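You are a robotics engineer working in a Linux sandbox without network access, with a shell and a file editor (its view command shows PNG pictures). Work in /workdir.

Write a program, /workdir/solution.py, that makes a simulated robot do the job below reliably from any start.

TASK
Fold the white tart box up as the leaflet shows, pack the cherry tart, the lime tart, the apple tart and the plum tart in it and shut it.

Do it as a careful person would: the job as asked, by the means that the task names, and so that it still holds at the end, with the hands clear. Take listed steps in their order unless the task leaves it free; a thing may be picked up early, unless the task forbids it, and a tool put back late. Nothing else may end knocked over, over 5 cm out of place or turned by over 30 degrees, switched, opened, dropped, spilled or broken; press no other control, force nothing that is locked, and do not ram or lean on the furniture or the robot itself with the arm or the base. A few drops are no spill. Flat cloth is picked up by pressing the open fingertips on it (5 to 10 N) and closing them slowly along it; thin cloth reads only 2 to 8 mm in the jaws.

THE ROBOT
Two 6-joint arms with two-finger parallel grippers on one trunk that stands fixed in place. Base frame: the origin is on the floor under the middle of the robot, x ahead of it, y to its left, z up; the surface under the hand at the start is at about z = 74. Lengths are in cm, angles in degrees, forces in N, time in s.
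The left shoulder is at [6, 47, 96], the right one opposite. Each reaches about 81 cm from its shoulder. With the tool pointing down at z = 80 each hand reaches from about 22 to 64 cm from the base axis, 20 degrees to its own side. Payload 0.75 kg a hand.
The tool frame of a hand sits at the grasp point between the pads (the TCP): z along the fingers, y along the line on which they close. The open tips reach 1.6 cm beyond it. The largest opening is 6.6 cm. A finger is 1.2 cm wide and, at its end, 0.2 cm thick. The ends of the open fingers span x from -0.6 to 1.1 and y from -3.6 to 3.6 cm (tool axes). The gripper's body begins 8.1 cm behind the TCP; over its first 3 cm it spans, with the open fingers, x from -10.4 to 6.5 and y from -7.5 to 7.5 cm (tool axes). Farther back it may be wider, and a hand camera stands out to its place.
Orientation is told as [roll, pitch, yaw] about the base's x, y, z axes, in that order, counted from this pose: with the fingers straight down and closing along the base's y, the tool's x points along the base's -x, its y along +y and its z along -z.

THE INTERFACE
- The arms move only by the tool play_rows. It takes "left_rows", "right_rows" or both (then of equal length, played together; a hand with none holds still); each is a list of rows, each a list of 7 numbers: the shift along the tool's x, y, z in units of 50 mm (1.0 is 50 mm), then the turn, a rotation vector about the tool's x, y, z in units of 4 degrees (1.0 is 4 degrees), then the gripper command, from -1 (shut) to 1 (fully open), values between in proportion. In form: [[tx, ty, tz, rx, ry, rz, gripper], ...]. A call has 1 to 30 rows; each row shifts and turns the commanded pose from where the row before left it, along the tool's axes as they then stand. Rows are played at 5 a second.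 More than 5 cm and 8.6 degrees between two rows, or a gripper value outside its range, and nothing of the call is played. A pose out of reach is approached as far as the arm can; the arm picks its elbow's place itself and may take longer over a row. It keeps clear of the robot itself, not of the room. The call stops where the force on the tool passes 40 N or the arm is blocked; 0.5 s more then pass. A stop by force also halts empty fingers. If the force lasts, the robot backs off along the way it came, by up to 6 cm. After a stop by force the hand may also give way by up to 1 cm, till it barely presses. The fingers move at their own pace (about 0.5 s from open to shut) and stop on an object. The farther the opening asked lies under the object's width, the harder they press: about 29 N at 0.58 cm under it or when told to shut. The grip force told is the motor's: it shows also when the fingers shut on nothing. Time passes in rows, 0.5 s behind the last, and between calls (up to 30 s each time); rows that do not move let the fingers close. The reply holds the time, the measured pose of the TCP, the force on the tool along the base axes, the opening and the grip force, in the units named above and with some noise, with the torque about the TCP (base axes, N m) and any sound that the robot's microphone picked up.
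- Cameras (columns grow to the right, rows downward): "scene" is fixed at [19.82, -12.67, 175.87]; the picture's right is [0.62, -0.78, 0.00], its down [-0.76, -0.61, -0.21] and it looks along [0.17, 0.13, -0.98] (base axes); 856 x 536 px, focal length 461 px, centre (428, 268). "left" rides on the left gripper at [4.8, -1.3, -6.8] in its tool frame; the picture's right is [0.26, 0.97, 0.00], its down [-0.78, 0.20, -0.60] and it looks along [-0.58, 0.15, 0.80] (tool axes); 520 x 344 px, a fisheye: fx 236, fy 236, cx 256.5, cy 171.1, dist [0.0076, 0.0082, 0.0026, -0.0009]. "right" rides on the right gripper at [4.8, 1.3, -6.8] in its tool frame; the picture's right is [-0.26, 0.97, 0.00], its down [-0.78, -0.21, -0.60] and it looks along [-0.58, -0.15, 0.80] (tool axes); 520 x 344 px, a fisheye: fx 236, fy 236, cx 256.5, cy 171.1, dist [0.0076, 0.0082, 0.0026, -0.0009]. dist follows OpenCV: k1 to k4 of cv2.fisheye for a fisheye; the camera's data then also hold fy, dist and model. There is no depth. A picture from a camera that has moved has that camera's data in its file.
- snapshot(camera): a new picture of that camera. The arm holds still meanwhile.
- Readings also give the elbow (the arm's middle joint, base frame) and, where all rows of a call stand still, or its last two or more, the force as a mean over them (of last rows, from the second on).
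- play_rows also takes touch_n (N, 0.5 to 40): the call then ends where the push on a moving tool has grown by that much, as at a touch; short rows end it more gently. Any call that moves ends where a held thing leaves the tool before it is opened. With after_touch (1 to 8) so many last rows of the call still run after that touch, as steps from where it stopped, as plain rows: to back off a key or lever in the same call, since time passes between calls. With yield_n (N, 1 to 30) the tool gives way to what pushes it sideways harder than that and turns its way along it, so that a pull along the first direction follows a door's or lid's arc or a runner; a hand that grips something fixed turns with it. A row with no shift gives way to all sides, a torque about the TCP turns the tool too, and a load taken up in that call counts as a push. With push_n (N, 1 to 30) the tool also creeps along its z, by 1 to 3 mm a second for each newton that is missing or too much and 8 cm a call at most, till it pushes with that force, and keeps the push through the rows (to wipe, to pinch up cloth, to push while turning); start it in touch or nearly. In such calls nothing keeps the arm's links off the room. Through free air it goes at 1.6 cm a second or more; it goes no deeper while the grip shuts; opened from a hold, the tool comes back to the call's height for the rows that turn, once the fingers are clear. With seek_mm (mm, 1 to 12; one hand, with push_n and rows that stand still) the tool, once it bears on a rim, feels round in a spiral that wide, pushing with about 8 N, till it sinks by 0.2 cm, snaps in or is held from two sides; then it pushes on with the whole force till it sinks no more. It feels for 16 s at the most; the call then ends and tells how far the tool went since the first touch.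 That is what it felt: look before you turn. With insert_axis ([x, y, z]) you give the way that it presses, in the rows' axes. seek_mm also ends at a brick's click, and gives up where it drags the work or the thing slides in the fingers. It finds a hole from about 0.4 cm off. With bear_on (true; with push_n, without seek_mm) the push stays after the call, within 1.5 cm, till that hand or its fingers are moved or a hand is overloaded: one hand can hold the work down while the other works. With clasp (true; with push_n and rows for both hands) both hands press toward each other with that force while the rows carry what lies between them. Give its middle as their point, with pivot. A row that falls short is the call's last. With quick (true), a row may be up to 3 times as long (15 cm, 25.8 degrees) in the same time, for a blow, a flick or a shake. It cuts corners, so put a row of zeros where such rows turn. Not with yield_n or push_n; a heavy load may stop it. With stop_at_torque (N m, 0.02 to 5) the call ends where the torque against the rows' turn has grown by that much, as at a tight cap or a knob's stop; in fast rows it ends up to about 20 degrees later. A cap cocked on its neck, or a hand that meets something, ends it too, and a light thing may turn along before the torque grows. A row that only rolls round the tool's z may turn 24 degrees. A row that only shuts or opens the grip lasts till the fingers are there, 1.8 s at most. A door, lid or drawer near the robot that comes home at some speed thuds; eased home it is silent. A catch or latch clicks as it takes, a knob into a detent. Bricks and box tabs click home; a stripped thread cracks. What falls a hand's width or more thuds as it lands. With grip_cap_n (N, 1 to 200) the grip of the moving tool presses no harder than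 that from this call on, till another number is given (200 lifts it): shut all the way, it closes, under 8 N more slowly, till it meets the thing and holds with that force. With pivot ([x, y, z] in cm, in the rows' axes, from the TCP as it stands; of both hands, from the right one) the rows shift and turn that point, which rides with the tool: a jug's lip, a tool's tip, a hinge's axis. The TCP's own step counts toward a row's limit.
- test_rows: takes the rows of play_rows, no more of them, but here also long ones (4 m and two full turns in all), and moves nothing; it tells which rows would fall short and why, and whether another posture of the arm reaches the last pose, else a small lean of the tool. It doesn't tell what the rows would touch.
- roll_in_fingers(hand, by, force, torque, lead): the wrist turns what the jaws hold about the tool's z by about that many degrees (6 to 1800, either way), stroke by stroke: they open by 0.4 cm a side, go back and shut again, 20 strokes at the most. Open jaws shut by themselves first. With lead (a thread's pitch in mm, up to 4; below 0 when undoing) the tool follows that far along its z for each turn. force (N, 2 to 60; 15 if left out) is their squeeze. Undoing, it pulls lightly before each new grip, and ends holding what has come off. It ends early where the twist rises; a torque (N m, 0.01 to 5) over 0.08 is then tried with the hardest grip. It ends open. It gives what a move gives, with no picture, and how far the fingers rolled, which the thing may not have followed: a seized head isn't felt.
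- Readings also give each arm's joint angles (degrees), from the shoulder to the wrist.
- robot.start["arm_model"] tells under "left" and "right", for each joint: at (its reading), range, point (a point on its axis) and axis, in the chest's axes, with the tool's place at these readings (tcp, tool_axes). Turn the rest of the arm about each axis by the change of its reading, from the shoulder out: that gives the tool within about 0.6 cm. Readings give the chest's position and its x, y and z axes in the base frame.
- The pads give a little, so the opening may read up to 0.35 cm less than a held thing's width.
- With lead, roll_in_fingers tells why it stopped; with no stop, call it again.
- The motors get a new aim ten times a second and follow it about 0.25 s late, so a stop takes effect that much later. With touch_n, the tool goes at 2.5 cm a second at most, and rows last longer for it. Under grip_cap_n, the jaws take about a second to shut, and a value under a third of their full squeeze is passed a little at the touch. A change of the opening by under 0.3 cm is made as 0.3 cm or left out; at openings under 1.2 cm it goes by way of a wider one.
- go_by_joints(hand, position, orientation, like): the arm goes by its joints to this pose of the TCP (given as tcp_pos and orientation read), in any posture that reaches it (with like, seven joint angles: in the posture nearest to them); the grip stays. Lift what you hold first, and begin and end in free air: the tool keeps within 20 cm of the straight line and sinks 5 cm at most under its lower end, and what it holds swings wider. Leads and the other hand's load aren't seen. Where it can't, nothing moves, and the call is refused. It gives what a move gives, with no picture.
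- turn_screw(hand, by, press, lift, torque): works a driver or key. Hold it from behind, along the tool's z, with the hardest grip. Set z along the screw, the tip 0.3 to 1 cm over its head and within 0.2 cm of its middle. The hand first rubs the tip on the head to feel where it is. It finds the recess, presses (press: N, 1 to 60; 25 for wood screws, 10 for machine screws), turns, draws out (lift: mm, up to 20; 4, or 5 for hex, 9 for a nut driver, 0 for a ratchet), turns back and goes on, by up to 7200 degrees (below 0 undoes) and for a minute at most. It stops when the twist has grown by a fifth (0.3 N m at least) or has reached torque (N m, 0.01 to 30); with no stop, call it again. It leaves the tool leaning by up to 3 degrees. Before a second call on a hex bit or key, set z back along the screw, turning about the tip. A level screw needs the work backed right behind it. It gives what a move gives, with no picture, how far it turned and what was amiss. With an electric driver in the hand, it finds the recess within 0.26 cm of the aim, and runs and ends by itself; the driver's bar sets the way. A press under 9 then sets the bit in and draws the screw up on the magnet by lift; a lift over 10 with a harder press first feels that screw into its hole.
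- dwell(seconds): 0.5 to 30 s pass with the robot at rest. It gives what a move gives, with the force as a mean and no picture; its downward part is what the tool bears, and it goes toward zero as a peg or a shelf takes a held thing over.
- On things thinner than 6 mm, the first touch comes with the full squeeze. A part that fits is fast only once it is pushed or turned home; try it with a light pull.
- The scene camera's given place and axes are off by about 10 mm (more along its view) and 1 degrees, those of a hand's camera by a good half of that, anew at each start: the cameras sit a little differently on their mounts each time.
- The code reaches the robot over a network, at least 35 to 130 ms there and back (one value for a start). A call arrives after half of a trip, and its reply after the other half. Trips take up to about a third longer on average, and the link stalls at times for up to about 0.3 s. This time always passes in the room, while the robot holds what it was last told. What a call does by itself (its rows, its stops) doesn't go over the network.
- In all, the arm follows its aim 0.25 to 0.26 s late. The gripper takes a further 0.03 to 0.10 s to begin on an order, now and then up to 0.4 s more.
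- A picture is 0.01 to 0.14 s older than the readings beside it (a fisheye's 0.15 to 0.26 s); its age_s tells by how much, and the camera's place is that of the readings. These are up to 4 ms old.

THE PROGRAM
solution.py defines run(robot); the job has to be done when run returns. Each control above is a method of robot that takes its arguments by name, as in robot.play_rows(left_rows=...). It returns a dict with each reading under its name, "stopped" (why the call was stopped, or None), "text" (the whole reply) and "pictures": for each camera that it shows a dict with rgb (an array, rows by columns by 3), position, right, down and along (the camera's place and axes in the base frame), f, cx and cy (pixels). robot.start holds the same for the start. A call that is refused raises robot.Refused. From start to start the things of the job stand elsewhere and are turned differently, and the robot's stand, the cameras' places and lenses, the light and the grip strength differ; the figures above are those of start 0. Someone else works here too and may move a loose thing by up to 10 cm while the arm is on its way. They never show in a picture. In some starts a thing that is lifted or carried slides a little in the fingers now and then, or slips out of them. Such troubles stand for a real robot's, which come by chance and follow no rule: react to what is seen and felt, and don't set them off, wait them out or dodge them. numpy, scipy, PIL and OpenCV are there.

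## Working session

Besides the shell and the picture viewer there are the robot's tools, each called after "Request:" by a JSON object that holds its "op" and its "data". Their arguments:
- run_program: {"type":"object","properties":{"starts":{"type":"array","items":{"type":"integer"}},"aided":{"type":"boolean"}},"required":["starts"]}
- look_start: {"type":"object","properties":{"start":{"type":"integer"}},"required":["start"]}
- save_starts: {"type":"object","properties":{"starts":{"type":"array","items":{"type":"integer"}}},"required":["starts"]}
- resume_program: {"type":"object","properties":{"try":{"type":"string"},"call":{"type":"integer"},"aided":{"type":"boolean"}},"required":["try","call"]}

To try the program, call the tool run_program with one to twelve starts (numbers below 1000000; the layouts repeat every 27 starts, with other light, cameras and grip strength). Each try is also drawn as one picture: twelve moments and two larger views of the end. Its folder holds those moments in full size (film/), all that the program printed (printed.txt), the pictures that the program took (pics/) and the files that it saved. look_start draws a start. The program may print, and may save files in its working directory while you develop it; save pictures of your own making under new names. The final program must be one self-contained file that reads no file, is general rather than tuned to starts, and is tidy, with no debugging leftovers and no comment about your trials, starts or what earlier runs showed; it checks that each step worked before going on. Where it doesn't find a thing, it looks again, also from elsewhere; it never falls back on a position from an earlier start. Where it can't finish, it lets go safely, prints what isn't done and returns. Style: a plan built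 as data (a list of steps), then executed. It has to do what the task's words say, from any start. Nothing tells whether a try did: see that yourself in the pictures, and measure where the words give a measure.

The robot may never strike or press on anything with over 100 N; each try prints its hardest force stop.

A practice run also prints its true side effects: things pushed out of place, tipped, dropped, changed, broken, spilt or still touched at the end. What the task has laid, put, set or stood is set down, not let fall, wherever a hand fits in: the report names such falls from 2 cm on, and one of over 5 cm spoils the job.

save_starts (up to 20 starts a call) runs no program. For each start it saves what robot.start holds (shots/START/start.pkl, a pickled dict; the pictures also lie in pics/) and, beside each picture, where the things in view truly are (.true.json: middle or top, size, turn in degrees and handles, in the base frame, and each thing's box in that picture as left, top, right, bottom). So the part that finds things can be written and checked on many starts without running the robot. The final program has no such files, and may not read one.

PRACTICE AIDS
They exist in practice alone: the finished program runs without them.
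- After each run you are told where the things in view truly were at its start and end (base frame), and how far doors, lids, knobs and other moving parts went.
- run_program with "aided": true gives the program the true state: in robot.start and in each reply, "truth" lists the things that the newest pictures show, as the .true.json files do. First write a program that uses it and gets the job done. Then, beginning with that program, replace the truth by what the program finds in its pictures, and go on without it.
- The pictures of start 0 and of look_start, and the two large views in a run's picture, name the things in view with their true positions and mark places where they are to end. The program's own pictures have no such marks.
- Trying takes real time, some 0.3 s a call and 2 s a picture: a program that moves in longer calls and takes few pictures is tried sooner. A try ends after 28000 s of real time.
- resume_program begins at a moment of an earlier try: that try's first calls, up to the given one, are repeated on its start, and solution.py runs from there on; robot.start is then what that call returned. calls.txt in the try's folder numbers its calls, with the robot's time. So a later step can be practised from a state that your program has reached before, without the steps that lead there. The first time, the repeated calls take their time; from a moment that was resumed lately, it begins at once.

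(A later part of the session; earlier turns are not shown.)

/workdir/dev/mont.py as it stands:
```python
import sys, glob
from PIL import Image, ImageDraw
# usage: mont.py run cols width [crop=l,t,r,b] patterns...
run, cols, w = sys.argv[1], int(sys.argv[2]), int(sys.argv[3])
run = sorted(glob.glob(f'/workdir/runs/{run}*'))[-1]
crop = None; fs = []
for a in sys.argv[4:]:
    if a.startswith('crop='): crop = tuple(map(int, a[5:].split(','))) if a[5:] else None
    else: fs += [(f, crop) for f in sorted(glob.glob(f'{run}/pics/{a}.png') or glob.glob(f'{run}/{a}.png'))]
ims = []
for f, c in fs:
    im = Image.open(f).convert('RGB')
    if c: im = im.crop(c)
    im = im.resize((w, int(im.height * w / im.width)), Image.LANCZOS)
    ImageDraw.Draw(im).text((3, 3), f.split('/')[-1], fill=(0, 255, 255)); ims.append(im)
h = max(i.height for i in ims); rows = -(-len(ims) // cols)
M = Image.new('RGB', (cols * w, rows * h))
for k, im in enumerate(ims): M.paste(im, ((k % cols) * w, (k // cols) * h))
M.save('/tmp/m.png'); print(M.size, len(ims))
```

Request:
{"op": "run_program", "data": {"starts": [108,27,54,81], "aided": true}}

```text
start 108: the program ran to its end; ended at 18 s after 16 calls; force stops 0; side effects: tart box is still touched; picture: runs/015_start108/film.png
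truly, at the start (base frame, cm): white tart box middle [47.6, 12.5, 74.1], turned -176.0 degrees; cherry tart middle [43.9, 37.9, 74.9], turned -152.0 degrees; white tart box inside top [47.6, 12.4, 74.3], turned -176.0 degrees; lime tart middle [33.6, -30.4, 74.9], turned -63.0 degrees; apple tart middle [30.5, 34.5, 74.9], turned -79.0 degrees; plum tart middle [58.9, -30.3, 74.9], turned -46.0 degrees; white tart box right lid wing middle [39.5, -9.4, 74.1], turned to 0.0 degrees (shut 90.0, open 0.0); white tart box lid flap middle [49.9, -18.0, 74.1], turned to 0.0 degrees (shut 90.0, open 0.0); white tart box lid middle [49.1, -8.3, 74.1], turned to 0.0 degrees (shut 90.0, open 0.0); white tart box right back ear middle [37.7, 1.1, 74.1], turned to 0.0 degrees (shut 90.0, open 0.0); white tart box back wall middle [48.4, 1.8, 74.1], turned to -0.0 degrees (shut 90.0, open 0.0); white tart box right front ear middle [36.1, 22.5, 74.1], turned to -0.0 degrees (shut 90.0, open 0.0); white tart box left lid wing middle [58.8, -7.9, 74.1], turned to 0.0 degrees (shut 90.0, open 0.0); white tart box right side middle [36.9, 11.7, 74.1], turned to -0.0 degrees (shut 90.0, open 0.0); white tart box front wall middle [46.8, 23.2, 74.1], turned to -0.0 degrees (shut 90.0, open 0.0); white tart box wall top middle [46.6, 26.1, 74.1], turned to -0.0 degrees (shut 90.0, open 0.0)
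truly, at the end (base frame, cm): white tart box middle [48.8, 11.8, 74.1], turned -176.0 degrees; cherry tart middle [43.9, 37.9, 74.9], turned -152.0 degrees; white tart box inside top [48.8, 11.6, 74.3], turned -176.0 degrees; lime tart middle [33.6, -30.4, 74.9], turned -63.0 degrees; apple tart middle [30.5, 34.5, 74.9], turned -79.0 degrees; plum tart middle [58.9, -30.3, 74.9], turned -46.0 degrees; white tart box back wall middle [49.5, 1.1, 74.1], turned to 0.2 degrees (shut 90.0, open 0.0); white tart box right side middle [38.1, 11.1, 74.2], turned to 0.3 degrees (shut 90.0, open 0.0); white tart box right back ear middle [38.9, 0.4, 74.2], turned to 0.2 degrees (shut 90.0, open 0.0); white tart box left side middle [59.5, 12.6, 74.2], turned to 0.2 degrees (shut 90.0, open 0.0); white tart box left back ear middle [60.2, 1.9, 74.2], turned to 0.3 degrees (shut 90.0, open 0.0); white tart box lid middle [50.3, -9.1, 74.2], turned to -0.2 degrees (shut 90.0, open 0.0); white tart box front wall middle [48.0, 22.5, 74.2], turned to 0.3 degrees (shut 90.0, open 0.0); white tart box right front ear middle [37.4, 21.8, 74.2], turned to 0.3 degrees (shut 90.0, open 0.0); white tart box right lid wing middle [40.6, -10.1, 74.2], turned to -0.0 degrees (shut 90.0, open 0.0); white tart box wall top middle [47.8, 25.4, 74.2], turned to 0.0 degrees (shut 90.0, open 0.0)
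truly, parts that move: white tart box right lid wing turns from 90 (shut) to 0 (open) degrees: 0 at the start, 0 to 0 on the way, -0 at the end; white tart box lid flap turns from 90 (shut) to 0 (open) degrees: 0 at the start, 0 to 0 on the way, 0 at the end; white tart box lid turns from 90 (shut) to 0 (open) degrees: 0 at the start, -0.2 to 0 on the way, -0.2 at the end; white tart box right back ear turns from 90 (shut) to 0 (open) degrees: 0 at the start, 0 to 0.2 on the way, 0.2 at the end; white tart box back wall turns from 90 (shut) to 0 (open) degrees: -0 at the start, -0 to 0.2 on the way, 0.2 at the end; white tart box right front ear turns from 90 (shut) to 0 (open) degrees: -0 at the start, -0 to 0.3 on the way, 0.3 at the end; white tart box left lid wing turns from 90 (shut) to 0 (open) degrees: 0 at the start, 0 to 0 on the way, 0 at the end; white tart box right side turns from 90 (shut) to 0 (open) degrees: -0 at the start, -0 to 0.3 on the way, 0.3 at the end
variant 45 1.5 0
[1] t=3.8 l want [-16.  -5.   5.] got [-15.88  -4.77   4.59] drot [ 0.5 -0.2 -0.1] F [-0.5  1.6  1. ] w 6.61 gf 0.0
[1] t=3.8 r want [ 1. -5.  6.] got [ 1.08 -4.82  5.76] drot [-0.3  0.2  0.2] F [-7.4 -7.6  2. ] w 0.0 gf 25.9
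[2] t=5.3 l want [-15.5  -5.    0.1] got [-15.36  -5.04   0.29] drot [-0.   0.1  0.7] F [-3.1  8.5  7.7] w 6.54 gf 0.0
[2] t=5.3 r want [ 1.  -5.   1.2] got [ 0.95 -5.08  1.16] drot [-1.  -0.5  0.8] F [-8.9 -6.7 24. ] w 0.0 gf 25.5
[3] t=7.1 l want [-11.8  -5.    0.1] got [-13.37  -6.13   0.26] drot [-0.   0.4 -1.8] F [-5.2  3.   3.8] w 6.57 gf 0.0
   [4] TRUTH ([47.6, 12.5, 74.1], -176.0, 0) {}
[5] t=8.7 l want [-11.58  -5.     1.35] got [-12.54  -5.49   0.79] drot [ 0.5  0.5 -0.9] F [-2.  -5.  -8.1] w 6.54 gf 0.1
   [6] TRUTH ([47.6, 12.6, 74.1], -176.0, 0) {}
[7] t=10.7 l want [-10.5  -5.    2.9] got [-12.56  -5.11   1.33] drot [ 2.   1.7 -1.4] F [ -7.6   1.8 -11.5] w 6.46 gf 0.1
   [8] TRUTH ([47.7, 12.5, 74.1], -176.0, 0) {}
[9] t=12.3 l want [-8.5 -5.   3. ] got [-11.49  -5.64   1.74] drot [ 1.3  1.9 -2.5] F [-13.1   8.7  -5.2] w 6.38 gf 0.0
   [10] TRUTH ([48.7, 11.9, 74.1], -176.0, 0) {}
[11] t=14.2 l want [-15.  -5.   3.] got [-14.94  -5.01   3.09] drot [ 0.3  0.1 -0.1] F [ 2.  -5.4 -3.7] w 6.61 gf 0.0
   [12] TRUTH ([48.8, 11.8, 74.1], -176.0, 0) {}
[13] t=16.4 l want [-6. -5.  3.] got [-5.82 -5.03  3.29] drot [ 0.  -0.1 -0.1] F [-3.   5.   1.3] w 6.61 gf 0.0
   [14] TRUTH ([48.8, 11.8, 74.1], -176.0, 0) {}
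[15] t=18.2 l want [-15.  -5.   3.] got [-15.01  -5.17   2.95] drot [ 0.3 -0.3 -0.1] F [ 1.7 -5.2 -2.9] w 6.61 gf 0.0
   [16] TRUTH ([48.8, 11.8, 74.1], -176.0, 0) {}

start 27: the program ran to its end; ended at 17 s after 16 calls; force stops 0; side effects: tart box is still touched; picture: runs/015_start27/film.png
truly, at the start (base frame, cm): white tart box middle [47.6, 12.5, 74.1], turned -176.0 degrees; cherry tart middle [43.9, 37.9, 74.9], turned -152.0 degrees; white tart box inside top [47.6, 12.4, 74.3], turned -176.0 degrees; lime tart middle [33.6, -30.4, 74.9], turned -63.0 degrees; apple tart middle [30.5, 34.5, 74.9], turned -79.0 degrees; plum tart middle [58.9, -30.3, 74.9], turned -46.0 degrees; white tart box right lid wing middle [39.5, -9.4, 74.1], turned to 0.0 degrees (shut 90.0, open 0.0); white tart box right back ear middle [37.7, 1.1, 74.1], turned to 0.0 degrees (shut 90.0, open 0.0); white tart box right front ear middle [36.1, 22.5, 74.1], turned to -0.0 degrees (shut 90.0, open 0.0); white tart box lid middle [49.1, -8.3, 74.1], turned to 0.0 degrees (shut 90.0, open 0.0); white tart box lid flap middle [49.9, -18.0, 74.1], turned to 0.0 degrees (shut 90.0, open 0.0); white tart box right side middle [36.9, 11.7, 74.1], turned to -0.0 degrees (shut 90.0, open 0.0); white tart box front wall middle [46.8, 23.2, 74.1], turned to -0.0 degrees (shut 90.0, open 0.0); white tart box wall top middle [46.6, 26.1, 74.1], turned to -0.0 degrees (shut 90.0, open 0.0); white tart box inner wall middle [46.4, 29.0, 74.1], turned to -0.0 degrees (shut 90.0, open 0.0); white tart box back wall middle [48.4, 1.8, 74.1], turned to -0.0 degrees (shut 90.0, open 0.0)
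truly, at the end (base frame, cm): white tart box middle [50.3, 10.8, 74.1], turned -176.0 degrees; cherry tart middle [43.9, 37.9, 74.9], turned -152.0 degrees; white tart box inside top [50.4, 10.6, 74.3], turned -176.0 degrees; lime tart middle [33.6, -30.4, 74.9], turned -63.0 degrees; apple tart middle [30.5, 34.5, 74.9], turned -79.0 degrees; plum tart middle [58.9, -30.3, 74.9], turned -46.0 degrees; white tart box back wall middle [51.0, 0.1, 74.1], turned to 0.1 degrees (shut 90.0, open 0.0); white tart box right side middle [39.7, 10.1, 74.2], turned to 0.3 degrees (shut 90.0, open 0.0); white tart box right back ear middle [40.4, -0.6, 74.2], turned to 0.3 degrees (shut 90.0, open 0.0); white tart box left side middle [61.0, 11.4, 74.2], turned to 0.3 degrees (shut 90.0, open 0.0); white tart box left back ear middle [61.7, 0.8, 74.2], turned to 0.4 degrees (shut 90.0, open 0.0); white tart box lid middle [51.7, -10.1, 74.1], turned to -0.1 degrees (shut 90.0, open 0.0); white tart box front wall middle [49.7, 21.5, 74.2], turned to 0.2 degrees (shut 90.0, open 0.0); white tart box right front ear middle [39.0, 20.8, 74.2], turned to 0.3 degrees (shut 90.0, open 0.0); white tart box left lid wing middle [61.4, -9.8, 74.2], turned to 0.0 degrees (shut 90.0, open 0.0); white tart box right lid wing middle [42.1, -11.1, 74.2], turned to 0.0 degrees (shut 90.0, open 0.0)
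truly, parts that move: white tart box right lid wing turns from 90 (shut) to 0 (open) degrees: 0 at the start, 0 to 0 on the way, 0 at the end; white tart box right back ear turns from 90 (shut) to 0 (open) degrees: 0 at the start, 0 to 0.3 on the way, 0.3 at the end; white tart box right front ear turns from 90 (shut) to 0 (open) degrees: -0 at the start, -0 to 0.3 on the way, 0.3 at the end; white tart box lid turns from 90 (shut) to 0 (open) degrees: 0 at the start, -0.1 to 0 on the way, -0.1 at the end; white tart box lid flap turns from 90 (shut) to 0 (open) degrees: 0 at the start, 0 to 0 on the way, 0 at the end; white tart box right side turns from 90 (shut) to 0 (open) degrees: -0 at the start, -0 to 0.3 on the way, 0.3 at the end; white tart box front wall turns from 90 (shut) to 0 (open) degrees: -0 at the start, -0 to 0.7 on the way, 0.2 at the end; white tart box wall top turns from 90 (shut) to 0 (open) degrees: -0 at the start, -0 to -0 on the way, -0 at the end
variant 20 1.5 0
[1] t=3.4 l want [-16.  -5.   5.] got [-15.89  -4.89   4.76] drot [ 0.5 -0.2 -0. ] F [-1.7  5.2  1. ] w 6.6 gf 0.1
[1] t=3.4 r want [ 1. -5.  6.] got [ 1.03 -4.98  5.75] drot [-0.2  0.4  0.1] F [-6.9 -6.3  2. ] w 0.0 gf 23.9
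[2] t=5.0 l want [-15.5  -5.    0.1] got [-15.41  -5.01   0.08] drot [-0.   0.1  0.3] F [-2.3  4.1  5.9] w 6.57 gf 0.1
[2] t=5.0 r want [ 1.  -5.   1.2] got [ 1.17 -5.13  1.18] drot [-1.  -0.4  0.4] F [-9.  -9.8 25.2] w 0.0 gf 23.9
[3] t=6.7 l want [-11.8  -5.    0.1] got [-15.02  -5.4    0.04] drot [ 1.6  1.7 -2.2] F [-23.3  21.9  22.1] w 6.48 gf 0.1
   [4] TRUTH ([48.3, 12.1, 74.1], -176.0, 0) {'front wall': 0.7}
[5] t=8.4 l want [-11.58  -5.     1.35] got [-14.64  -5.47   0.2 ] drot [ 1.5  1.9 -2.5] F [-12.9   7.6  -7.8] w 6.39 gf 0.0
   [6] TRUTH ([48.7, 11.9, 74.1], -176.0, 0) {'left back ear': 0.4, 'front wall': 0.5}
[7] t=10.4 l want [-10.5  -5.    2.9] got [-14.37  -5.39   0.81] drot [ 2.5  2.8 -3. ] F [-13.9   4.2 -11.5] w 6.36 gf 0.0
   [8] TRUTH ([49.1, 11.6, 74.1], -176.0, 0) {'left back ear': 0.4}
[9] t=12.1 l want [-8.5 -5.   3. ] got [-13.13  -6.06   1.45] drot [ 1.9  2.9 -4.1] F [-21.1  12.2  -4.3] w 6.33 gf 0.0
   [10] TRUTH ([50.3, 10.8, 74.1], -176.0, 0) {'left back ear': 0.4}
[11] t=13.9 l want [-15.  -5.   3.] got [-15.13  -4.98   2.78] drot [ 0.5  0.1 -0.2] F [ 3.  -6.8 -3.3] w 6.6 gf 0.0
   [12] TRUTH ([50.3, 10.8, 74.1], -176.0, 0) {'left back ear': 0.4}
   !! ['left hand out of reach, approached as far as the arm can: row 5 (row 5: the arm would meet the other arm; short by 0.6 cm and 0.0 degrees)']
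[13] t=15.5 l want [-6. -5.  3.] got [-8.29 -4.94  3.07] drot [-0.   0.   0.3] F [-4.7  5.6  1. ] w 6.6 gf 0.1
   [14] TRUTH ([50.3, 10.8, 74.1], -176.0, 0) {'left back ear': 0.4}
[15] t=17.3 l want [-15.  -5.   3.] got [-17.31  -4.93   2.8 ] drot [ 0.4  0.1 -0.2] F [ 2.1 -7.2 -3. ] w 6.6 gf 0.1
   [16] TRUTH ([50.3, 10.8, 74.1], -176.0, 0) {'left back ear': 0.4}

start 54: the program ran to its end; ended at 16 s after 16 calls; force stops 0; side effects: tart box back is still touched; picture: runs/015_start54/film.png
truly, at the start (base frame, cm): white tart box middle [47.6, 12.5, 74.1], turned -176.0 degrees; cherry tart middle [43.9, 37.9, 74.9], turned -152.0 degrees; white tart box inside top [47.6, 12.4, 74.3], turned -176.0 degrees; lime tart middle [33.6, -30.4, 74.9], turned -63.0 degrees; apple tart middle [30.5, 34.5, 74.9], turned -79.0 degrees; plum tart middle [58.9, -30.3, 74.9], turned -46.0 degrees; white tart box right front ear middle [36.1, 22.5, 74.1], turned to -0.0 degrees (shut 90.0, open 0.0); white tart box right side middle [36.9, 11.7, 74.1], turned to -0.0 degrees (shut 90.0, open 0.0); white tart box front wall middle [46.8, 23.2, 74.1], turned to -0.0 degrees (shut 90.0, open 0.0); white tart box right back ear middle [37.7, 1.1, 74.1], turned to 0.0 degrees (shut 90.0, open 0.0); white tart box wall top middle [46.6, 26.1, 74.1], turned to -0.0 degrees (shut 90.0, open 0.0); white tart box right lid wing middle [39.5, -9.4, 74.1], turned to 0.0 degrees (shut 90.0, open 0.0); white tart box inner wall middle [46.4, 29.0, 74.1], turned to -0.0 degrees (shut 90.0, open 0.0); white tart box lid middle [49.1, -8.3, 74.1], turned to 0.0 degrees (shut 90.0, open 0.0); white tart box back wall middle [48.4, 1.8, 74.1], turned to -0.0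 degrees (shut 90.0, open 0.0); white tart box left front ear middle [57.5, 24.1, 74.1], turned to -0.0 degrees (shut 90.0, open 0.0)
truly, at the end (base frame, cm): white tart box middle [48.8, 12.4, 74.1], turned -175.0 degrees; cherry tart middle [43.9, 37.9, 74.9], turned -152.0 degrees; white tart box inside top [48.9, 12.3, 74.3], turned -175.0 degrees; lime tart middle [33.6, -30.4, 74.9], turned -63.0 degrees; apple tart middle [30.5, 34.5, 74.9], turned -79.0 degrees; plum tart middle [58.9, -30.3, 74.9], turned -46.0 degrees; white tart box back wall middle [49.7, 1.7, 74.1], turned to 0.1 degrees (shut 90.0, open 0.0); white tart box right back ear middle [39.0, 0.9, 74.2], turned to 0.4 degrees (shut 90.0, open 0.0); white tart box right side middle [38.2, 11.6, 74.2], turned to 0.3 degrees (shut 90.0, open 0.0); white tart box lid middle [50.5, -8.4, 74.2], turned to 0.0 degrees (shut 90.0, open 0.0); white tart box right lid wing middle [40.9, -9.5, 74.2], turned to 0.2 degrees (shut 90.0, open 0.0); white tart box left back ear middle [60.4, 2.7, 74.2], turned to 0.3 degrees (shut 90.0, open 0.0); white tart box left side middle [59.5, 13.3, 74.2], turned to 0.1 degrees (shut 90.0, open 0.0); white tart box left lid wing middle [60.2, -8.0, 74.2], turned to 0.0 degrees (shut 90.0, open 0.0); white tart box right front ear middle [37.3, 22.3, 74.2], turned to -0.0 degrees (shut 90.0, open 0.0); white tart box front wall middle [48.0, 23.1, 74.2], turned to -0.0 degrees (shut 90.0, open 0.0)
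truly, parts that move: white tart box right front ear turns from 90 (shut) to 0 (open) degrees: -0 at the start, -0 to -0 on the way, -0 at the end; white tart box right side turns from 90 (shut) to 0 (open) degrees: -0 at the start, -0 to 0.3 on the way, 0.3 at the end; white tart box front wall turns from 90 (shut) to 0 (open) degrees: -0 at the start, -0 to -0 on the way, -0 at the end; white tart box right back ear turns from 90 (shut) to 0 (open) degrees: 0 at the start, 0 to 0.4 on the way, 0.4 at the end; white tart box wall top turns from 90 (shut) to 0 (open) degrees: -0 at the start, -0 to -0 on the way, -0 at the end; white tart box right lid wing turns from 90 (shut) to 0 (open) degrees: 0 at the start, 0 to 0.2 on the way, 0.2 at the end; white tart box inner wall turns from 90 (shut) to 0 (open) degrees: -0 at the start, -0 to -0 on the way, -0 at the end; white tart box lid turns from 90 (shut) to 0 (open) degrees: 0 at the start, 0 to 0 on the way, 0 at the end
variant 45 2.5 0
   !! ['left hand out of reach, approached as far as the arm can: row 8 (row 8: the arm would meet the other arm; short by 1.5 cm and 6.0 degrees)']
[1] t=2.2 l want [-16.  -5.   5.] got [-13.3   -0.14  15.37] drot [-16.9  16.5  40.2] F [ 0.9 -0.8  2.4] w 6.6 gf 0.1
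[1] t=2.2 r want [ 1. -5.  6.] got [-6.66 -8.73 12.55] drot [ -9.   11.8 -22.2] F [-6.5 -6.5  0.5] w 0.0 gf 16.3
   !! ['the right wrist leant on something, up to 11 N']
[2] t=3.7 l want [-15.5  -5.    0.1] got [-14.57  -7.04   5.66] drot [-5.2  7.1  9.5] F [-1.4  6.2  2.1] w 6.6 gf 0.0
[2] t=3.7 r want [ 1.  -5.   1.2] got [-2.23 -9.44  1.06] drot [ 0.  -0.2 -1.4] F [-6.  -9.1 31.6] w 0.0 gf 16.6
[3] t=5.5 l want [-10.8  -5.    0.1] got [-12.82  -8.73   1.87] drot [-1.5  4.4 -1.5] F [-16.8  20.4  23.8] w 6.6 gf 0.0
   [4] TRUTH ([48.8, 12.4, 74.1], -175.0, 0) {'right back ear': 0.4}
[5] t=7.1 l want [-10.64  -5.     1.01] got [-10.59  -7.22   1.67] drot [-0.   4.  -1.9] F [-0.2 -2.2 -1. ] w 6.6 gf 0.1
   [6] TRUTH ([48.8, 12.4, 74.1], -175.0, 0) {'right back ear': 0.4}
[7] t=9.0 l want [-9.85 -5.    2.13] got [-9.49 -6.03  1.72] drot [ 1.4  3.6 -1.4] F [ 1.9 -3.5 -3. ] w 6.6 gf 0.1
   [8] TRUTH ([48.8, 12.4, 74.1], -175.0, 0) {'right back ear': 0.4}
[9] t=10.6 l want [-8.5 -5.   3. ] got [-8.04 -5.1   1.98] drot [ 1.8  3.7 -0.6] F [ 1.6 -5.2 -3.9] w 6.6 gf 0.0
   [10] TRUTH ([48.8, 12.4, 74.1], -175.0, 0) {'right back ear': 0.4}
[11] t=12.4 l want [-15.  -5.   3.] got [-12.74  -7.94   4.48] drot [ 1.1  1.9 -1.1] F [ 0.4  0.1 -3. ] w 6.6 gf 0.1
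   [12] TRUTH ([48.8, 12.4, 74.1], -175.0, 0) {'right back ear': 0.4}
[13] t=14.6 l want [-6. -5.  3.] got [-6.73 -4.28  1.18] drot [ 2.4  4.5 -0.3] F [-2.   1.8  2.3] w 6.6 gf 0.0
   [14] TRUTH ([48.8, 12.4, 74.1], -175.0, 0) {'right back ear': 0.4}
[15] t=16.4 l want [-15.  -5.   3.] got [-12.84  -7.87   4.43] drot [ 1.4  2.  -1.2] F [ 0.4  0.3 -3.4] w 6.6 gf 0.1
   [16] TRUTH ([48.8, 12.4, 74.1], -175.0, 0) {'right back ear': 0.4}

start 81: the program ran to its end; ended at 18 s after 16 calls; force stops 0; side effects: tart box is still touched; picture: runs/015_start81/film.png
truly, at the start (base frame, cm): white tart box middle [47.6, 12.5, 74.1], turned -176.0 degrees; cherry tart middle [43.9, 37.9, 74.9], turned -152.0 degrees; white tart box inside top [47.6, 12.4, 74.3], turned -176.0 degrees; lime tart middle [33.6, -30.4, 74.9], turned -63.0 degrees; apple tart middle [30.5, 34.5, 74.9], turned -79.0 degrees; plum tart middle [58.9, -30.3, 74.9], turned -46.0 degrees; white tart box right front ear middle [36.1, 22.5, 74.1], turned to -0.0 degrees (shut 90.0, open 0.0); white tart box front wall middle [46.8, 23.2, 74.1], turned to -0.0 degrees (shut 90.0, open 0.0); white tart box wall top middle [46.6, 26.1, 74.1], turned to -0.0 degrees (shut 90.0, open 0.0); white tart box inner wall middle [46.4, 29.0, 74.1], turned to -0.0 degrees (shut 90.0, open 0.0); white tart box right side middle [36.9, 11.7, 74.1], turned to -0.0 degrees (shut 90.0, open 0.0); white tart box left front ear middle [57.5, 24.1, 74.1], turned to -0.0 degrees (shut 90.0, open 0.0); white tart box left side middle [58.3, 13.3, 74.1], turned to -0.0 degrees (shut 90.0, open 0.0); drain bung middle [46.8, 47.0, 77.1], turned -90.0 degrees; white tart box right lid wing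 middle [39.5, -9.4, 74.1], turned to 0.0 degrees (shut 90.0, open 0.0); press spindle middle [52.8, 47.0, 78.3], turned -90.0 degrees
truly, at the end (base frame, cm): white tart box middle [47.8, 12.6, 74.1], turned -176.0 degrees; cherry tart middle [43.9, 37.9, 74.9], turned -152.0 degrees; white tart box inside top [47.8, 12.4, 74.3], turned -176.0 degrees; lime tart middle [33.6, -30.4, 74.9], turned -63.0 degrees; apple tart middle [30.5, 34.5, 74.9], turned -79.0 degrees; plum tart middle [58.9, -30.3, 74.9], turned -46.0 degrees; white tart box back wall middle [48.5, 1.9, 74.2], turned to 0.2 degrees (shut 90.0, open 0.0); white tart box right side middle [37.1, 11.8, 74.2], turned to 0.2 degrees (shut 90.0, open 0.0); white tart box right back ear middle [37.9, 1.2, 74.2], turned to 0.1 degrees (shut 90.0, open 0.0); white tart box left side middle [58.5, 13.4, 74.2], turned to 0.1 degrees (shut 90.0, open 0.0); white tart box left back ear middle [59.2, 2.7, 74.2], turned to 0.2 degrees (shut 90.0, open 0.0); white tart box front wall middle [47.0, 23.3, 74.2], turned to 0.3 degrees (shut 90.0, open 0.0); white tart box lid middle [49.3, -8.3, 74.2], turned to -0.2 degrees (shut 90.0, open 0.0); white tart box right front ear middle [36.3, 22.6, 74.2], turned to 0.1 degrees (shut 90.0, open 0.0); white tart box right lid wing middle [39.7, -9.3, 74.2], turned to -0.0 degrees (shut 90.0, open 0.0); white tart box wall top middle [46.8, 26.2, 74.2], turned to 0.0 degrees (shut 90.0, open 0.0)
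truly, parts that move: white tart box right front ear turns from 90 (shut) to 0 (open) degrees: -0 at the start, -0 to 0.1 on the way, 0.1 at the end; white tart box front wall turns from 90 (shut) to 0 (open) degrees: -0 at the start, -0 to 0.3 on the way, 0.3 at the end; white tart box wall top turns from 90 (shut) to 0 (open) degrees: -0 at the start, -0 to -0 on the way, 0 at the end; white tart box inner wall turns from 90 (shut) to 0 (open) degrees: -0 at the start, -0 to -0 on the way, -0 at the end; white tart box right side turns from 90 (shut) to 0 (open) degrees: -0 at the start, -0 to 0.2 on the way, 0.2 at the end; white tart box left front ear turns from 90 (shut) to 0 (open) degrees: -0 at the start, -0 to -0 on the way, -0 at the end; white tart box left side turns from 90 (shut) to 0 (open) degrees: -0 at the start, -0 to 0.1 on the way, 0.1 at the end; white tart box right lid wing turns from 90 (shut) to 0 (open) degrees: 0 at the start, 0 to 0 on the way, -0 at the end
variant 45 1.5 1
[1] t=3.6 l want [-16.  -5.   5.] got [-15.81  -4.83   4.72] drot [ 0.8 -0.5  0.2] F [-0.7  4.4  2.9] w 0.0 gf 26.0
[1] t=3.6 r want [ 1. -5.  6.] got [ 0.76 -4.91  5.96] drot [-0.3  0.4 -0. ] F [-7.3 -6.4  2. ] w 0.0 gf 25.3
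[2] t=5.2 l want [-15.5  -5.    0.1] got [-15.21  -5.15   0.25] drot [-0.5  0.2  0.2] F [-1.6  3.2  6.6] w 0.0 gf 25.8
[2] t=5.2 r want [ 1.  -5.   1.2] got [ 1.02 -4.93  1.19] drot [-0.8 -0.4  1. ] F [-10.8 -10.3  26.1] w 0.0 gf 25.4
[3] t=6.9 l want [-11.8  -5.    0.1] got [-13.78  -6.24   0.23] drot [-0.6  0.7 -2.2] F [-12.5   6.8  12. ] w 0.0 gf 25.8
   [4] TRUTH ([47.6, 12.6, 74.1], -176.0, 0) {}
[5] t=8.6 l want [-11.58  -5.     1.35] got [-11.4  -4.9   1.2] drot [-0.2  0.2 -0.1] F [ 1.4 -4.7 -5.1] w 0.0 gf 25.7
   [6] TRUTH ([47.7, 12.6, 74.1], -176.0, 0) {}
[7] t=10.6 l want [-10.5  -5.    2.9] got [-10.43  -4.97   2.81] drot [0.3 0.3 0. ] F [-0.4  0.3 -4.2] w 0.0 gf 25.7
   [8] TRUTH ([47.7, 12.6, 74.1], -176.0, 0) {}
[9] t=12.2 l want [-8.5 -5.   3. ] got [-8.42 -4.96  3.18] drot [-0.3  0.2 -0.2] F [-2.1  4.8  2.7] w 0.0 gf 25.5
   [10] TRUTH ([47.7, 12.6, 74.1], -176.0, 0) {}
[11] t=14.1 l want [-15.  -5.   3.] got [-14.92  -4.92   2.95] drot [ 0.2  0.1 -0.3] F [ 1.3 -5.1 -3.6] w 0.0 gf 26.3
   [12] TRUTH ([47.7, 12.6, 74.1], -176.0, 0) {}
[13] t=16.4 l want [-6. -5.  3.] got [-6.85 -5.12  3.14] drot [ 0.2  0.4 -0.7] F [-11.5  11.7   6.5] w 0.0 gf 25.7
   [14] TRUTH ([47.8, 12.6, 74.1], -176.0, 0) {}
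[15] t=18.2 l want [-15.  -5.   3.] got [-14.97  -4.74   3.  ] drot [-0.2 -0.1 -0.3] F [ 1.5 -4.3 -4.5] w 0.0 gf 25.7
   [16] TRUTH ([47.8, 12.6, 74.1], -176.0, 0) {}
```

```bash
cd /workdir; ls runs/015_start108/pics runs/015_start108/film; python3 dev/mont.py 015_start108 2 780 '*left' | tail -1; grep -h "TRUTH\|\] t=" runs/007_start0/printed.txt runs/008_start0/printed.txt runs/009_start0/printed.txt | cut -c1-170 | head -70
```

```text
runs/015_start108/film:
00_0s.png
01_0s.png
02_5s.png
03_5s.png
04_5s.png
05_11s.png
06_11s.png
07_16s.png
08_16s.png
09_16s.png
10_18s.png
11_18s.png

runs/015_start108/pics:
000_left.json
000_left.png
000_right.json
000_right.png
000_scene.json
000_scene.png
005_left.json
005_left.png
007_left.json
007_left.png
010_left.json
010_left.png
012_left.json
012_left.png
014_left.json
014_left.png
017_left.json
017_left.png
019_left.json
019_left.png
(1560, 2064) 8
[1] t=3.0 left cmd [34.41 12.58 79.61] [-45.  -0.  94.] got [34.23 15.99 91.53] [-38.4, -5.4, 79.7] F [-0.8, 2.5, 1.1] w 6.59 gf 0.2 stop None
[1] t=3.0 right cmd [48.75  7.05 77.61] [  0. -40.  70.] got [48.57  7.31 77.79] [0.3, -39.8, 69.9] F [-4.0, -4.5, 2.0] w 6.59 gf 0.2 stop None
[2] t=4.1 left cmd [34.41 12.58 77.91] [-45.  -0.  94.] got [34.25 15.89 91.19] [-38.3, -5.5, 79.4] F [-1.1, 1.9, 2.0] w 6.59 gf 0.0 stop None
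[2] t=4.1 right cmd [48.5   6.33 74.61] [  0. -40.  70.] got [48.71  7.45 77.16] [0.2, -41.2, 69.8] F [1.5, 1.7, 7.8] w 6.59 gf 0.1 stop None
   TRUTH ([47.7, 12.6, 74.1], -176.0, 0) {} seen 10
[5] t=5.6 left cmd [35.9  12.68 77.56] [-45.  -0.  94.] got [35.33 15.62 90.31] [-38.0, -5.7, 79.3] F [-2.1, 4.0, 0.8] w 6.59 gf 0.0 stop None
[6] t=7.0 left cmd [36.9  12.75 77.56] [-45.  -0.  94.] got [36.35 15.54 90.3 ] [-38.0, -5.8, 79.2] F [-3.3, 4.2, 1.3] w 6.59 gf 0.0 stop None
[7] t=8.3 left cmd [37.4  12.79 77.56] [-45.  -0.  94.] got [36.81 15.4  90.19] [-38.1, -5.8, 79.2] F [-2.6, 3.9, 0.6] w 6.59 gf 0.0 stop None
   TRUTH ([47.7, 12.7, 74.1], -176.0, 0) {} seen 10
[9] t=9.7 left cmd [37.4  12.79 78.21] [-45.  -0.  94.] got [36.85 15.4  90.34] [-37.6, -6.1, 79.1] F [-1.9, 2.3, -1.9] w 6.59 gf 0.0 stop None
[10] t=11.1 left cmd [37.5  12.8  78.81] [-45.  -0.  94.] got [36.97 15.29 90.63] [-37.4, -6.4, 78.9] F [-0.8, -0.3, -2.7] w 6.59 gf 0.1 stop None
   TRUTH ([47.7, 12.7, 74.1], -176.0, 0) {} seen 10
[12] t=12.5 left cmd [37.7  12.81 79.41] [-45.  -0.  94.] got [37.24 15.19 91.08] [-37.3, -6.4, 79.0] F [-0.2, -0.1, -3.8] w 6.59 gf 0.1 stop None
   TRUTH ([47.7, 12.7, 74.1], -176.0, 0) {} seen 10
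[14] t=13.9 left cmd [38.3  12.85 80.11] [-45.  -0.  94.] got [37.81 15.   91.78] [-37.3, -6.4, 79.0] F [-0.8, 0.2, -2.6] w 6.59 gf 0.0 stop None
   TRUTH ([47.7, 12.7, 74.1], -176.0, 0) {} seen 10
[1] t=3.6 left cmd [34.41 12.58 79.61] [ 45.  -0. -86.] got [34.44 12.78 79.99] [45.2, 0.4, -86.1] F [-1.8, 2.7, 2.4] w 6.59 gf 0.2 stop None
[1] t=3.6 right cmd [48.75  7.05 77.61] [  0. -40.  70.] got [48.61  7.21 77.58] [0.6, -39.6, 69.5] F [-6.6, -7.4, 2.6] w 6.59 gf 0.2 stop None
[2] t=5.5 left cmd [34.41 12.58 77.91] [ 45.  -0. -86.] got [34.53 12.66 78.22] [45.3, 0.4, -86.2] F [-2.3, 3.6, 3.4] w 6.59 gf 0.1 stop None
[2] t=5.5 right cmd [48.34  5.82 73.81] [  0. -40.  70.] got [48.84  7.23 77.12] [0.1, -43.2, 69.5] F [-0.1, -0.6, 15.4] w 6.59 gf 0.1 stop None
   TRUTH ([47.7, 12.6, 74.1], -176.0, 0) {} seen 10
[5] t=7.0 left cmd [35.9  12.68 77.56] [ 45.  -0. -86.] got [35.97 12.7  77.88] [45.2, 0.0, -85.8] F [-2.4, 4.1, 2.9] w 6.59 gf 0.1 stop None
[6] t=8.3 left cmd [36.9  12.75 77.56] [ 45.  -0. -86.] got [36.32 12.63 77.89] [45.1, 0.4, -86.5] F [-8.2, 6.3, 6.3] w 6.59 gf 0.0 stop None
[7] t=9.7 left cmd [37.4  12.79 77.56] [ 45.  -0. -86.] got [36.54 12.49 77.87] [44.9, 0.3, -86.7] F [-9.7, 6.9, 8.0] w 6.59 gf 0.1 stop None
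   TRUTH ([48.0, 12.6, 74.1], -176.0, 0) {} seen 10
[9] t=11.1 left cmd [37.4  12.79 78.21] [ 45.  -0. -86.] got [36.54 12.46 77.87] [44.8, 0.7, -87.0] F [-4.8, 1.7, 0.3] w 6.59 gf 0.1 stop None
[10] t=12.4 left cmd [37.5  12.8  78.81] [ 45.  -0. -86.] got [36.56 12.49 78.02] [44.4, 1.0, -87.2] F [-3.3, -0.2, -3.6] w 6.59 gf 0.0 stop None
   TRUTH ([48.0, 12.6, 74.1], -176.0, 0) {'right side': 1.4} seen 10
[12] t=13.8 left cmd [37.7  12.81 79.41] [ 45.  -0. -86.] got [36.61 12.5  78.36] [44.1, 1.1, -87.2] F [-4.5, -1.4, -5.1] w 6.59 gf 0.1 stop None
   TRUTH ([48.0, 12.6, 74.1], -176.0, 0) {'right side': 5.2} seen 10
[14] t=15.3 left cmd [38.3  12.85 80.11] [ 45.  -0. -86.] got [38.05 13.17 79.4 ] [44.7, 1.1, -86.1] F [0.0, 0.4, -4.3] w 6.59 gf 0.0 stop None
   TRUTH ([48.0, 12.6, 74.1], -176.0, 0) {} seen 10
[1] t=7.1 left cmd [34.18 12.66 78.26] [ 20.   0. -86.] got [34.02 13.16 77.48] [20.0, 1.2, -86.2] F [-0.4, 0.6, -2.0] w 4.29 gf 0.1 stop None
[2] t=8.6 left cmd [34.18 12.66 76.26] [ 20.   0. -86.] got [34.2  12.82 76.52] [20.3, 0.5, -86.2] F [-3.2, 3.5, 2.4] w 4.29 gf 0.1 stop None
[3] t=10.8 left cmd [37.67 12.9  76.16] [ 20.   0. -86.] got [36.39 12.63 76.3 ] [19.7, 1.0, -87.2] F [-13.7, 9.5, 9.2] w 4.41 gf 3.5 stop None
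   TRUTH ([47.8, 12.6, 74.1], -176.0, 0) {} seen 10
[5] t=12.4 left cmd [37.83 12.91 77.92] [ 20.   0. -86.] got [36.5 12.7 76.8] [19.1, 1.5, -87.1] F [-4.5, -1.7, -4.5] w 4.37 gf 1.7 stop None
   TRUTH ([47.9, 12.6, 74.1], -176.0, 0) {'right side': 5.3} seen 10
[7] t=14.0 left cmd [38.84 12.98 79.36] [ 20.   0. -86.] got [38.57 13.35 78.49] [19.6, 1.3, -86.2] F [-0.2, -0.1, -4.1] w 4.29 gf 0.1 stop None
   TRUTH ([47.9, 12.6, 74.1], -176.0, 0) {} seen 10
[9] t=15.6 left cmd [40.32 13.09 80.7 ] [ 20.   0. -86.] got [40.01 13.32 80.05] [19.6, 1.1, -86.1] F [-2.1, 0.4, -2.2] w 4.29 gf 0.0 stop None
   TRUTH ([47.9, 12.6, 74.1], -176.0, 0) {} seen 10
[11] t=17.0 left cmd [39.63 13.04 84.63] [ 20.   0. -86.] got [39.55 13.61 83.7 ] [19.5, 1.4, -85.7] F [0.2, 0.7, -3.9] w 4.29 gf 0.1 stop None
   TRUTH ([47.9, 12.6, 74.1], -176.0, 0) {} seen 10
   TRUTH ([47.9, 12.6, 74.1], -176.0, 0) {} seen 10
```

View /tmp/m.png

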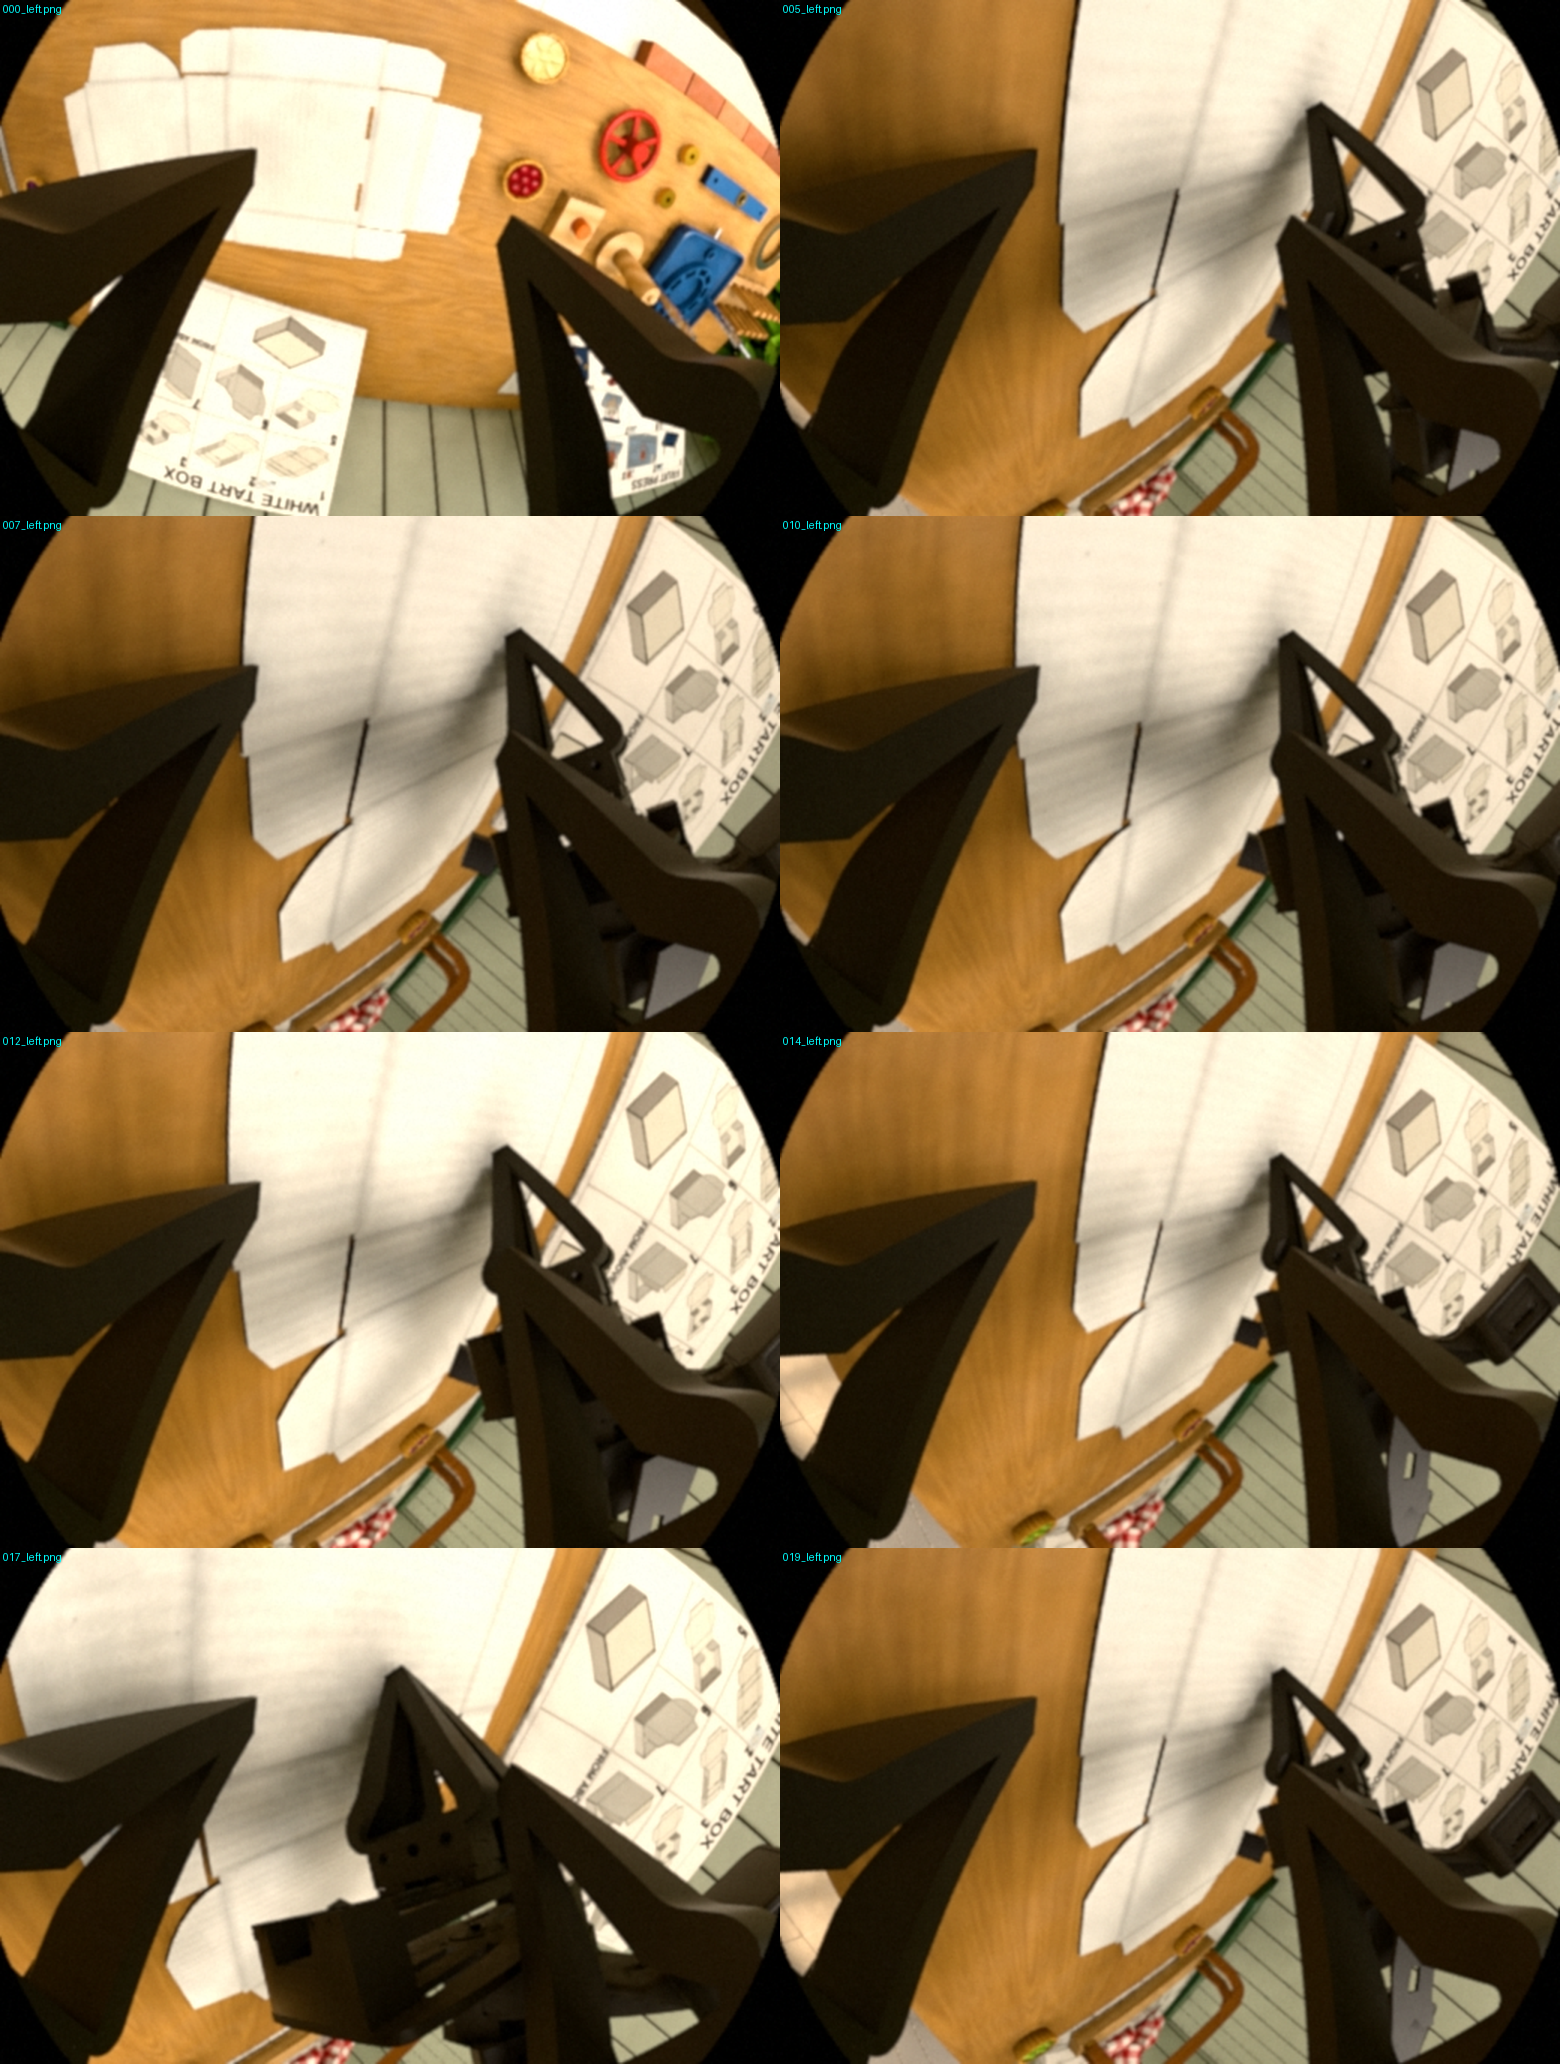

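```bash
cd /workdir; python3 - <<'E'
import json
for s in range(27):
    T={}
    for c in('scene','left','right'):
        for t in json.load(open(f'shots/{s}/pics/000_{c}.true.json')): T[t['name']]=t
    b=T['white tart box']
    print(s,b['centre'][:2],round((b['yaw'])%360-180), {n.split()[0]:T[n]['centre'][:2] for n in ('cherry tart','apple tart','lime tart','plum tart') if n in T})
E
```

```text
Traceback (most recent call last):
  File "<stdin>", line 5, in <module>
TypeError: string indices must be integers, not 'str'
```

```bash
cd /workdir; python3 dev/mont.py 015_start108 3 500 'film/0[247]*' | tail -1
```

```text
(1500, 312) 3
```

View /tmp/m.png

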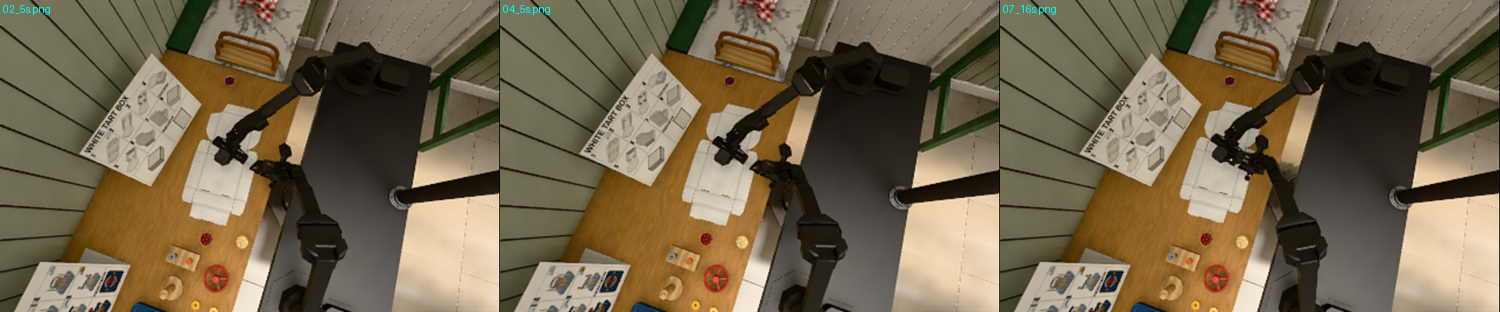

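```bash
cd /workdir; python3 - <<'E'
import json
for s in range(27):
    T={}
    for c in('scene','left','right'):
        d=json.load(open(f'shots/{s}/pics/000_{c}.true.json'))
        if s==0 and c=='scene': print([ (k,type(v)) for k,v in d.items()])
        for t in d['things']: T[t['name']]=t
    b=T['white tart box']
    print(s,b['centre'][:2],round((b['yaw'])%360-180), [[round(x) for x in T[n]['centre'][:2]] for n in ('cherry tart','apple tart','lime tart','plum tart') if n in T])
E
```

```text
[('time_s', <class 'float'>), ('things', <class 'list'>)]
0 [47.6, 12.5] 4 [[44, 38], [30, 34], [34, -30], [59, -30]]
1 [46.0, -3.2] -13 [[38, 24], [50, 24], [34, -40], [70, -31]]
2 [48.3, 7.0] -31 [[49, 32], [61, 37], [36, -31], [63, -28]]
3 [41.6, 5.5] -14 [[39, 33], [65, 19], [47, -30], [57, -31]]
4 [43.7, -1.0] -21 [[36, 21], [62, 28], [37, -41], [54, -35]]
5 [49.7, 1.5] -10 [[36, 22], [33, 30], [38, -39], [58, -40]]
6 [46.8, 1.8] 18 [[47, 31], [62, 28], [39, -31], [70, -26]]
7 [49.1, 1.5] -9 [[38, 22], [58, 30], [40, -38], [59, -31]]
8 [51.2, 0.2] -5 [[36, 28], [47, 25], [66, -33], [39, -38]]
9 [42.2, 9.3] -27 [[38, 33], [50, 31], [37, -37], [64, -34]]
10 [39.6, -1.8] 26 [[33, 34], [44, 30], [36, -34], [56, -37]]
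11 [47.1, -0.4] 14 [[40, 27], [66, 15], [37, -30], [58, -39]]
12 [44.6, 2.4] -29 [[31, 29], [68, 19], [45, -34], [55, -35]]
13 [38.8, 4.7] -14 [[36, 32], [68, 19], [40, -32], [51, -27]]
14 [47.7, 9.1] 4 [[39, 33], [67, 24], [48, -30], [58, -34]]
15 [49.7, -3.7] -174 [[39, 34], [68, 30], [41, -38], [53, -35]]
16 [48.7, 0.1] 10 [[42, 28], [60, 24], [44, -40], [54, -40]]
17 [44.5, 0.0] -25 [[49, 29], [65, 17], [54, -28], [66, -23]]
18 [44.9, 2.3] 16 [[32, 28], [48, 28], [38, -42], [36, -34]]
19 [46.2, 0.7] -1 [[32, 31], [50, 28], [30, -33], [63, -31]]
20 [49.4, 2.0] 11 [[43, 28], [54, 28], [43, -33], [63, -38]]
21 [46.6, 4.0] -29 [[39, 32], [54, 30], [45, -30], [72, -29]]
22 [46.3, 5.7] -10 [[41, 32], [66, 24], [35, -39], [37, -30]]
23 [48.2, -0.8] 15 [[48, 33], [64, 30], [43, -35], [70, -33]]
24 [39.7, 4.5] 25 [[34, 32], [58, 23], [38, -34], [50, -34]]
25 [42.2, -8.0] 32 [[36, 24], [57, 23], [35, -35], [51, -40]]
26 [41.9, -0.5] -22 [[40, 26], [49, 24], [38, -39], [47, -37]]
```

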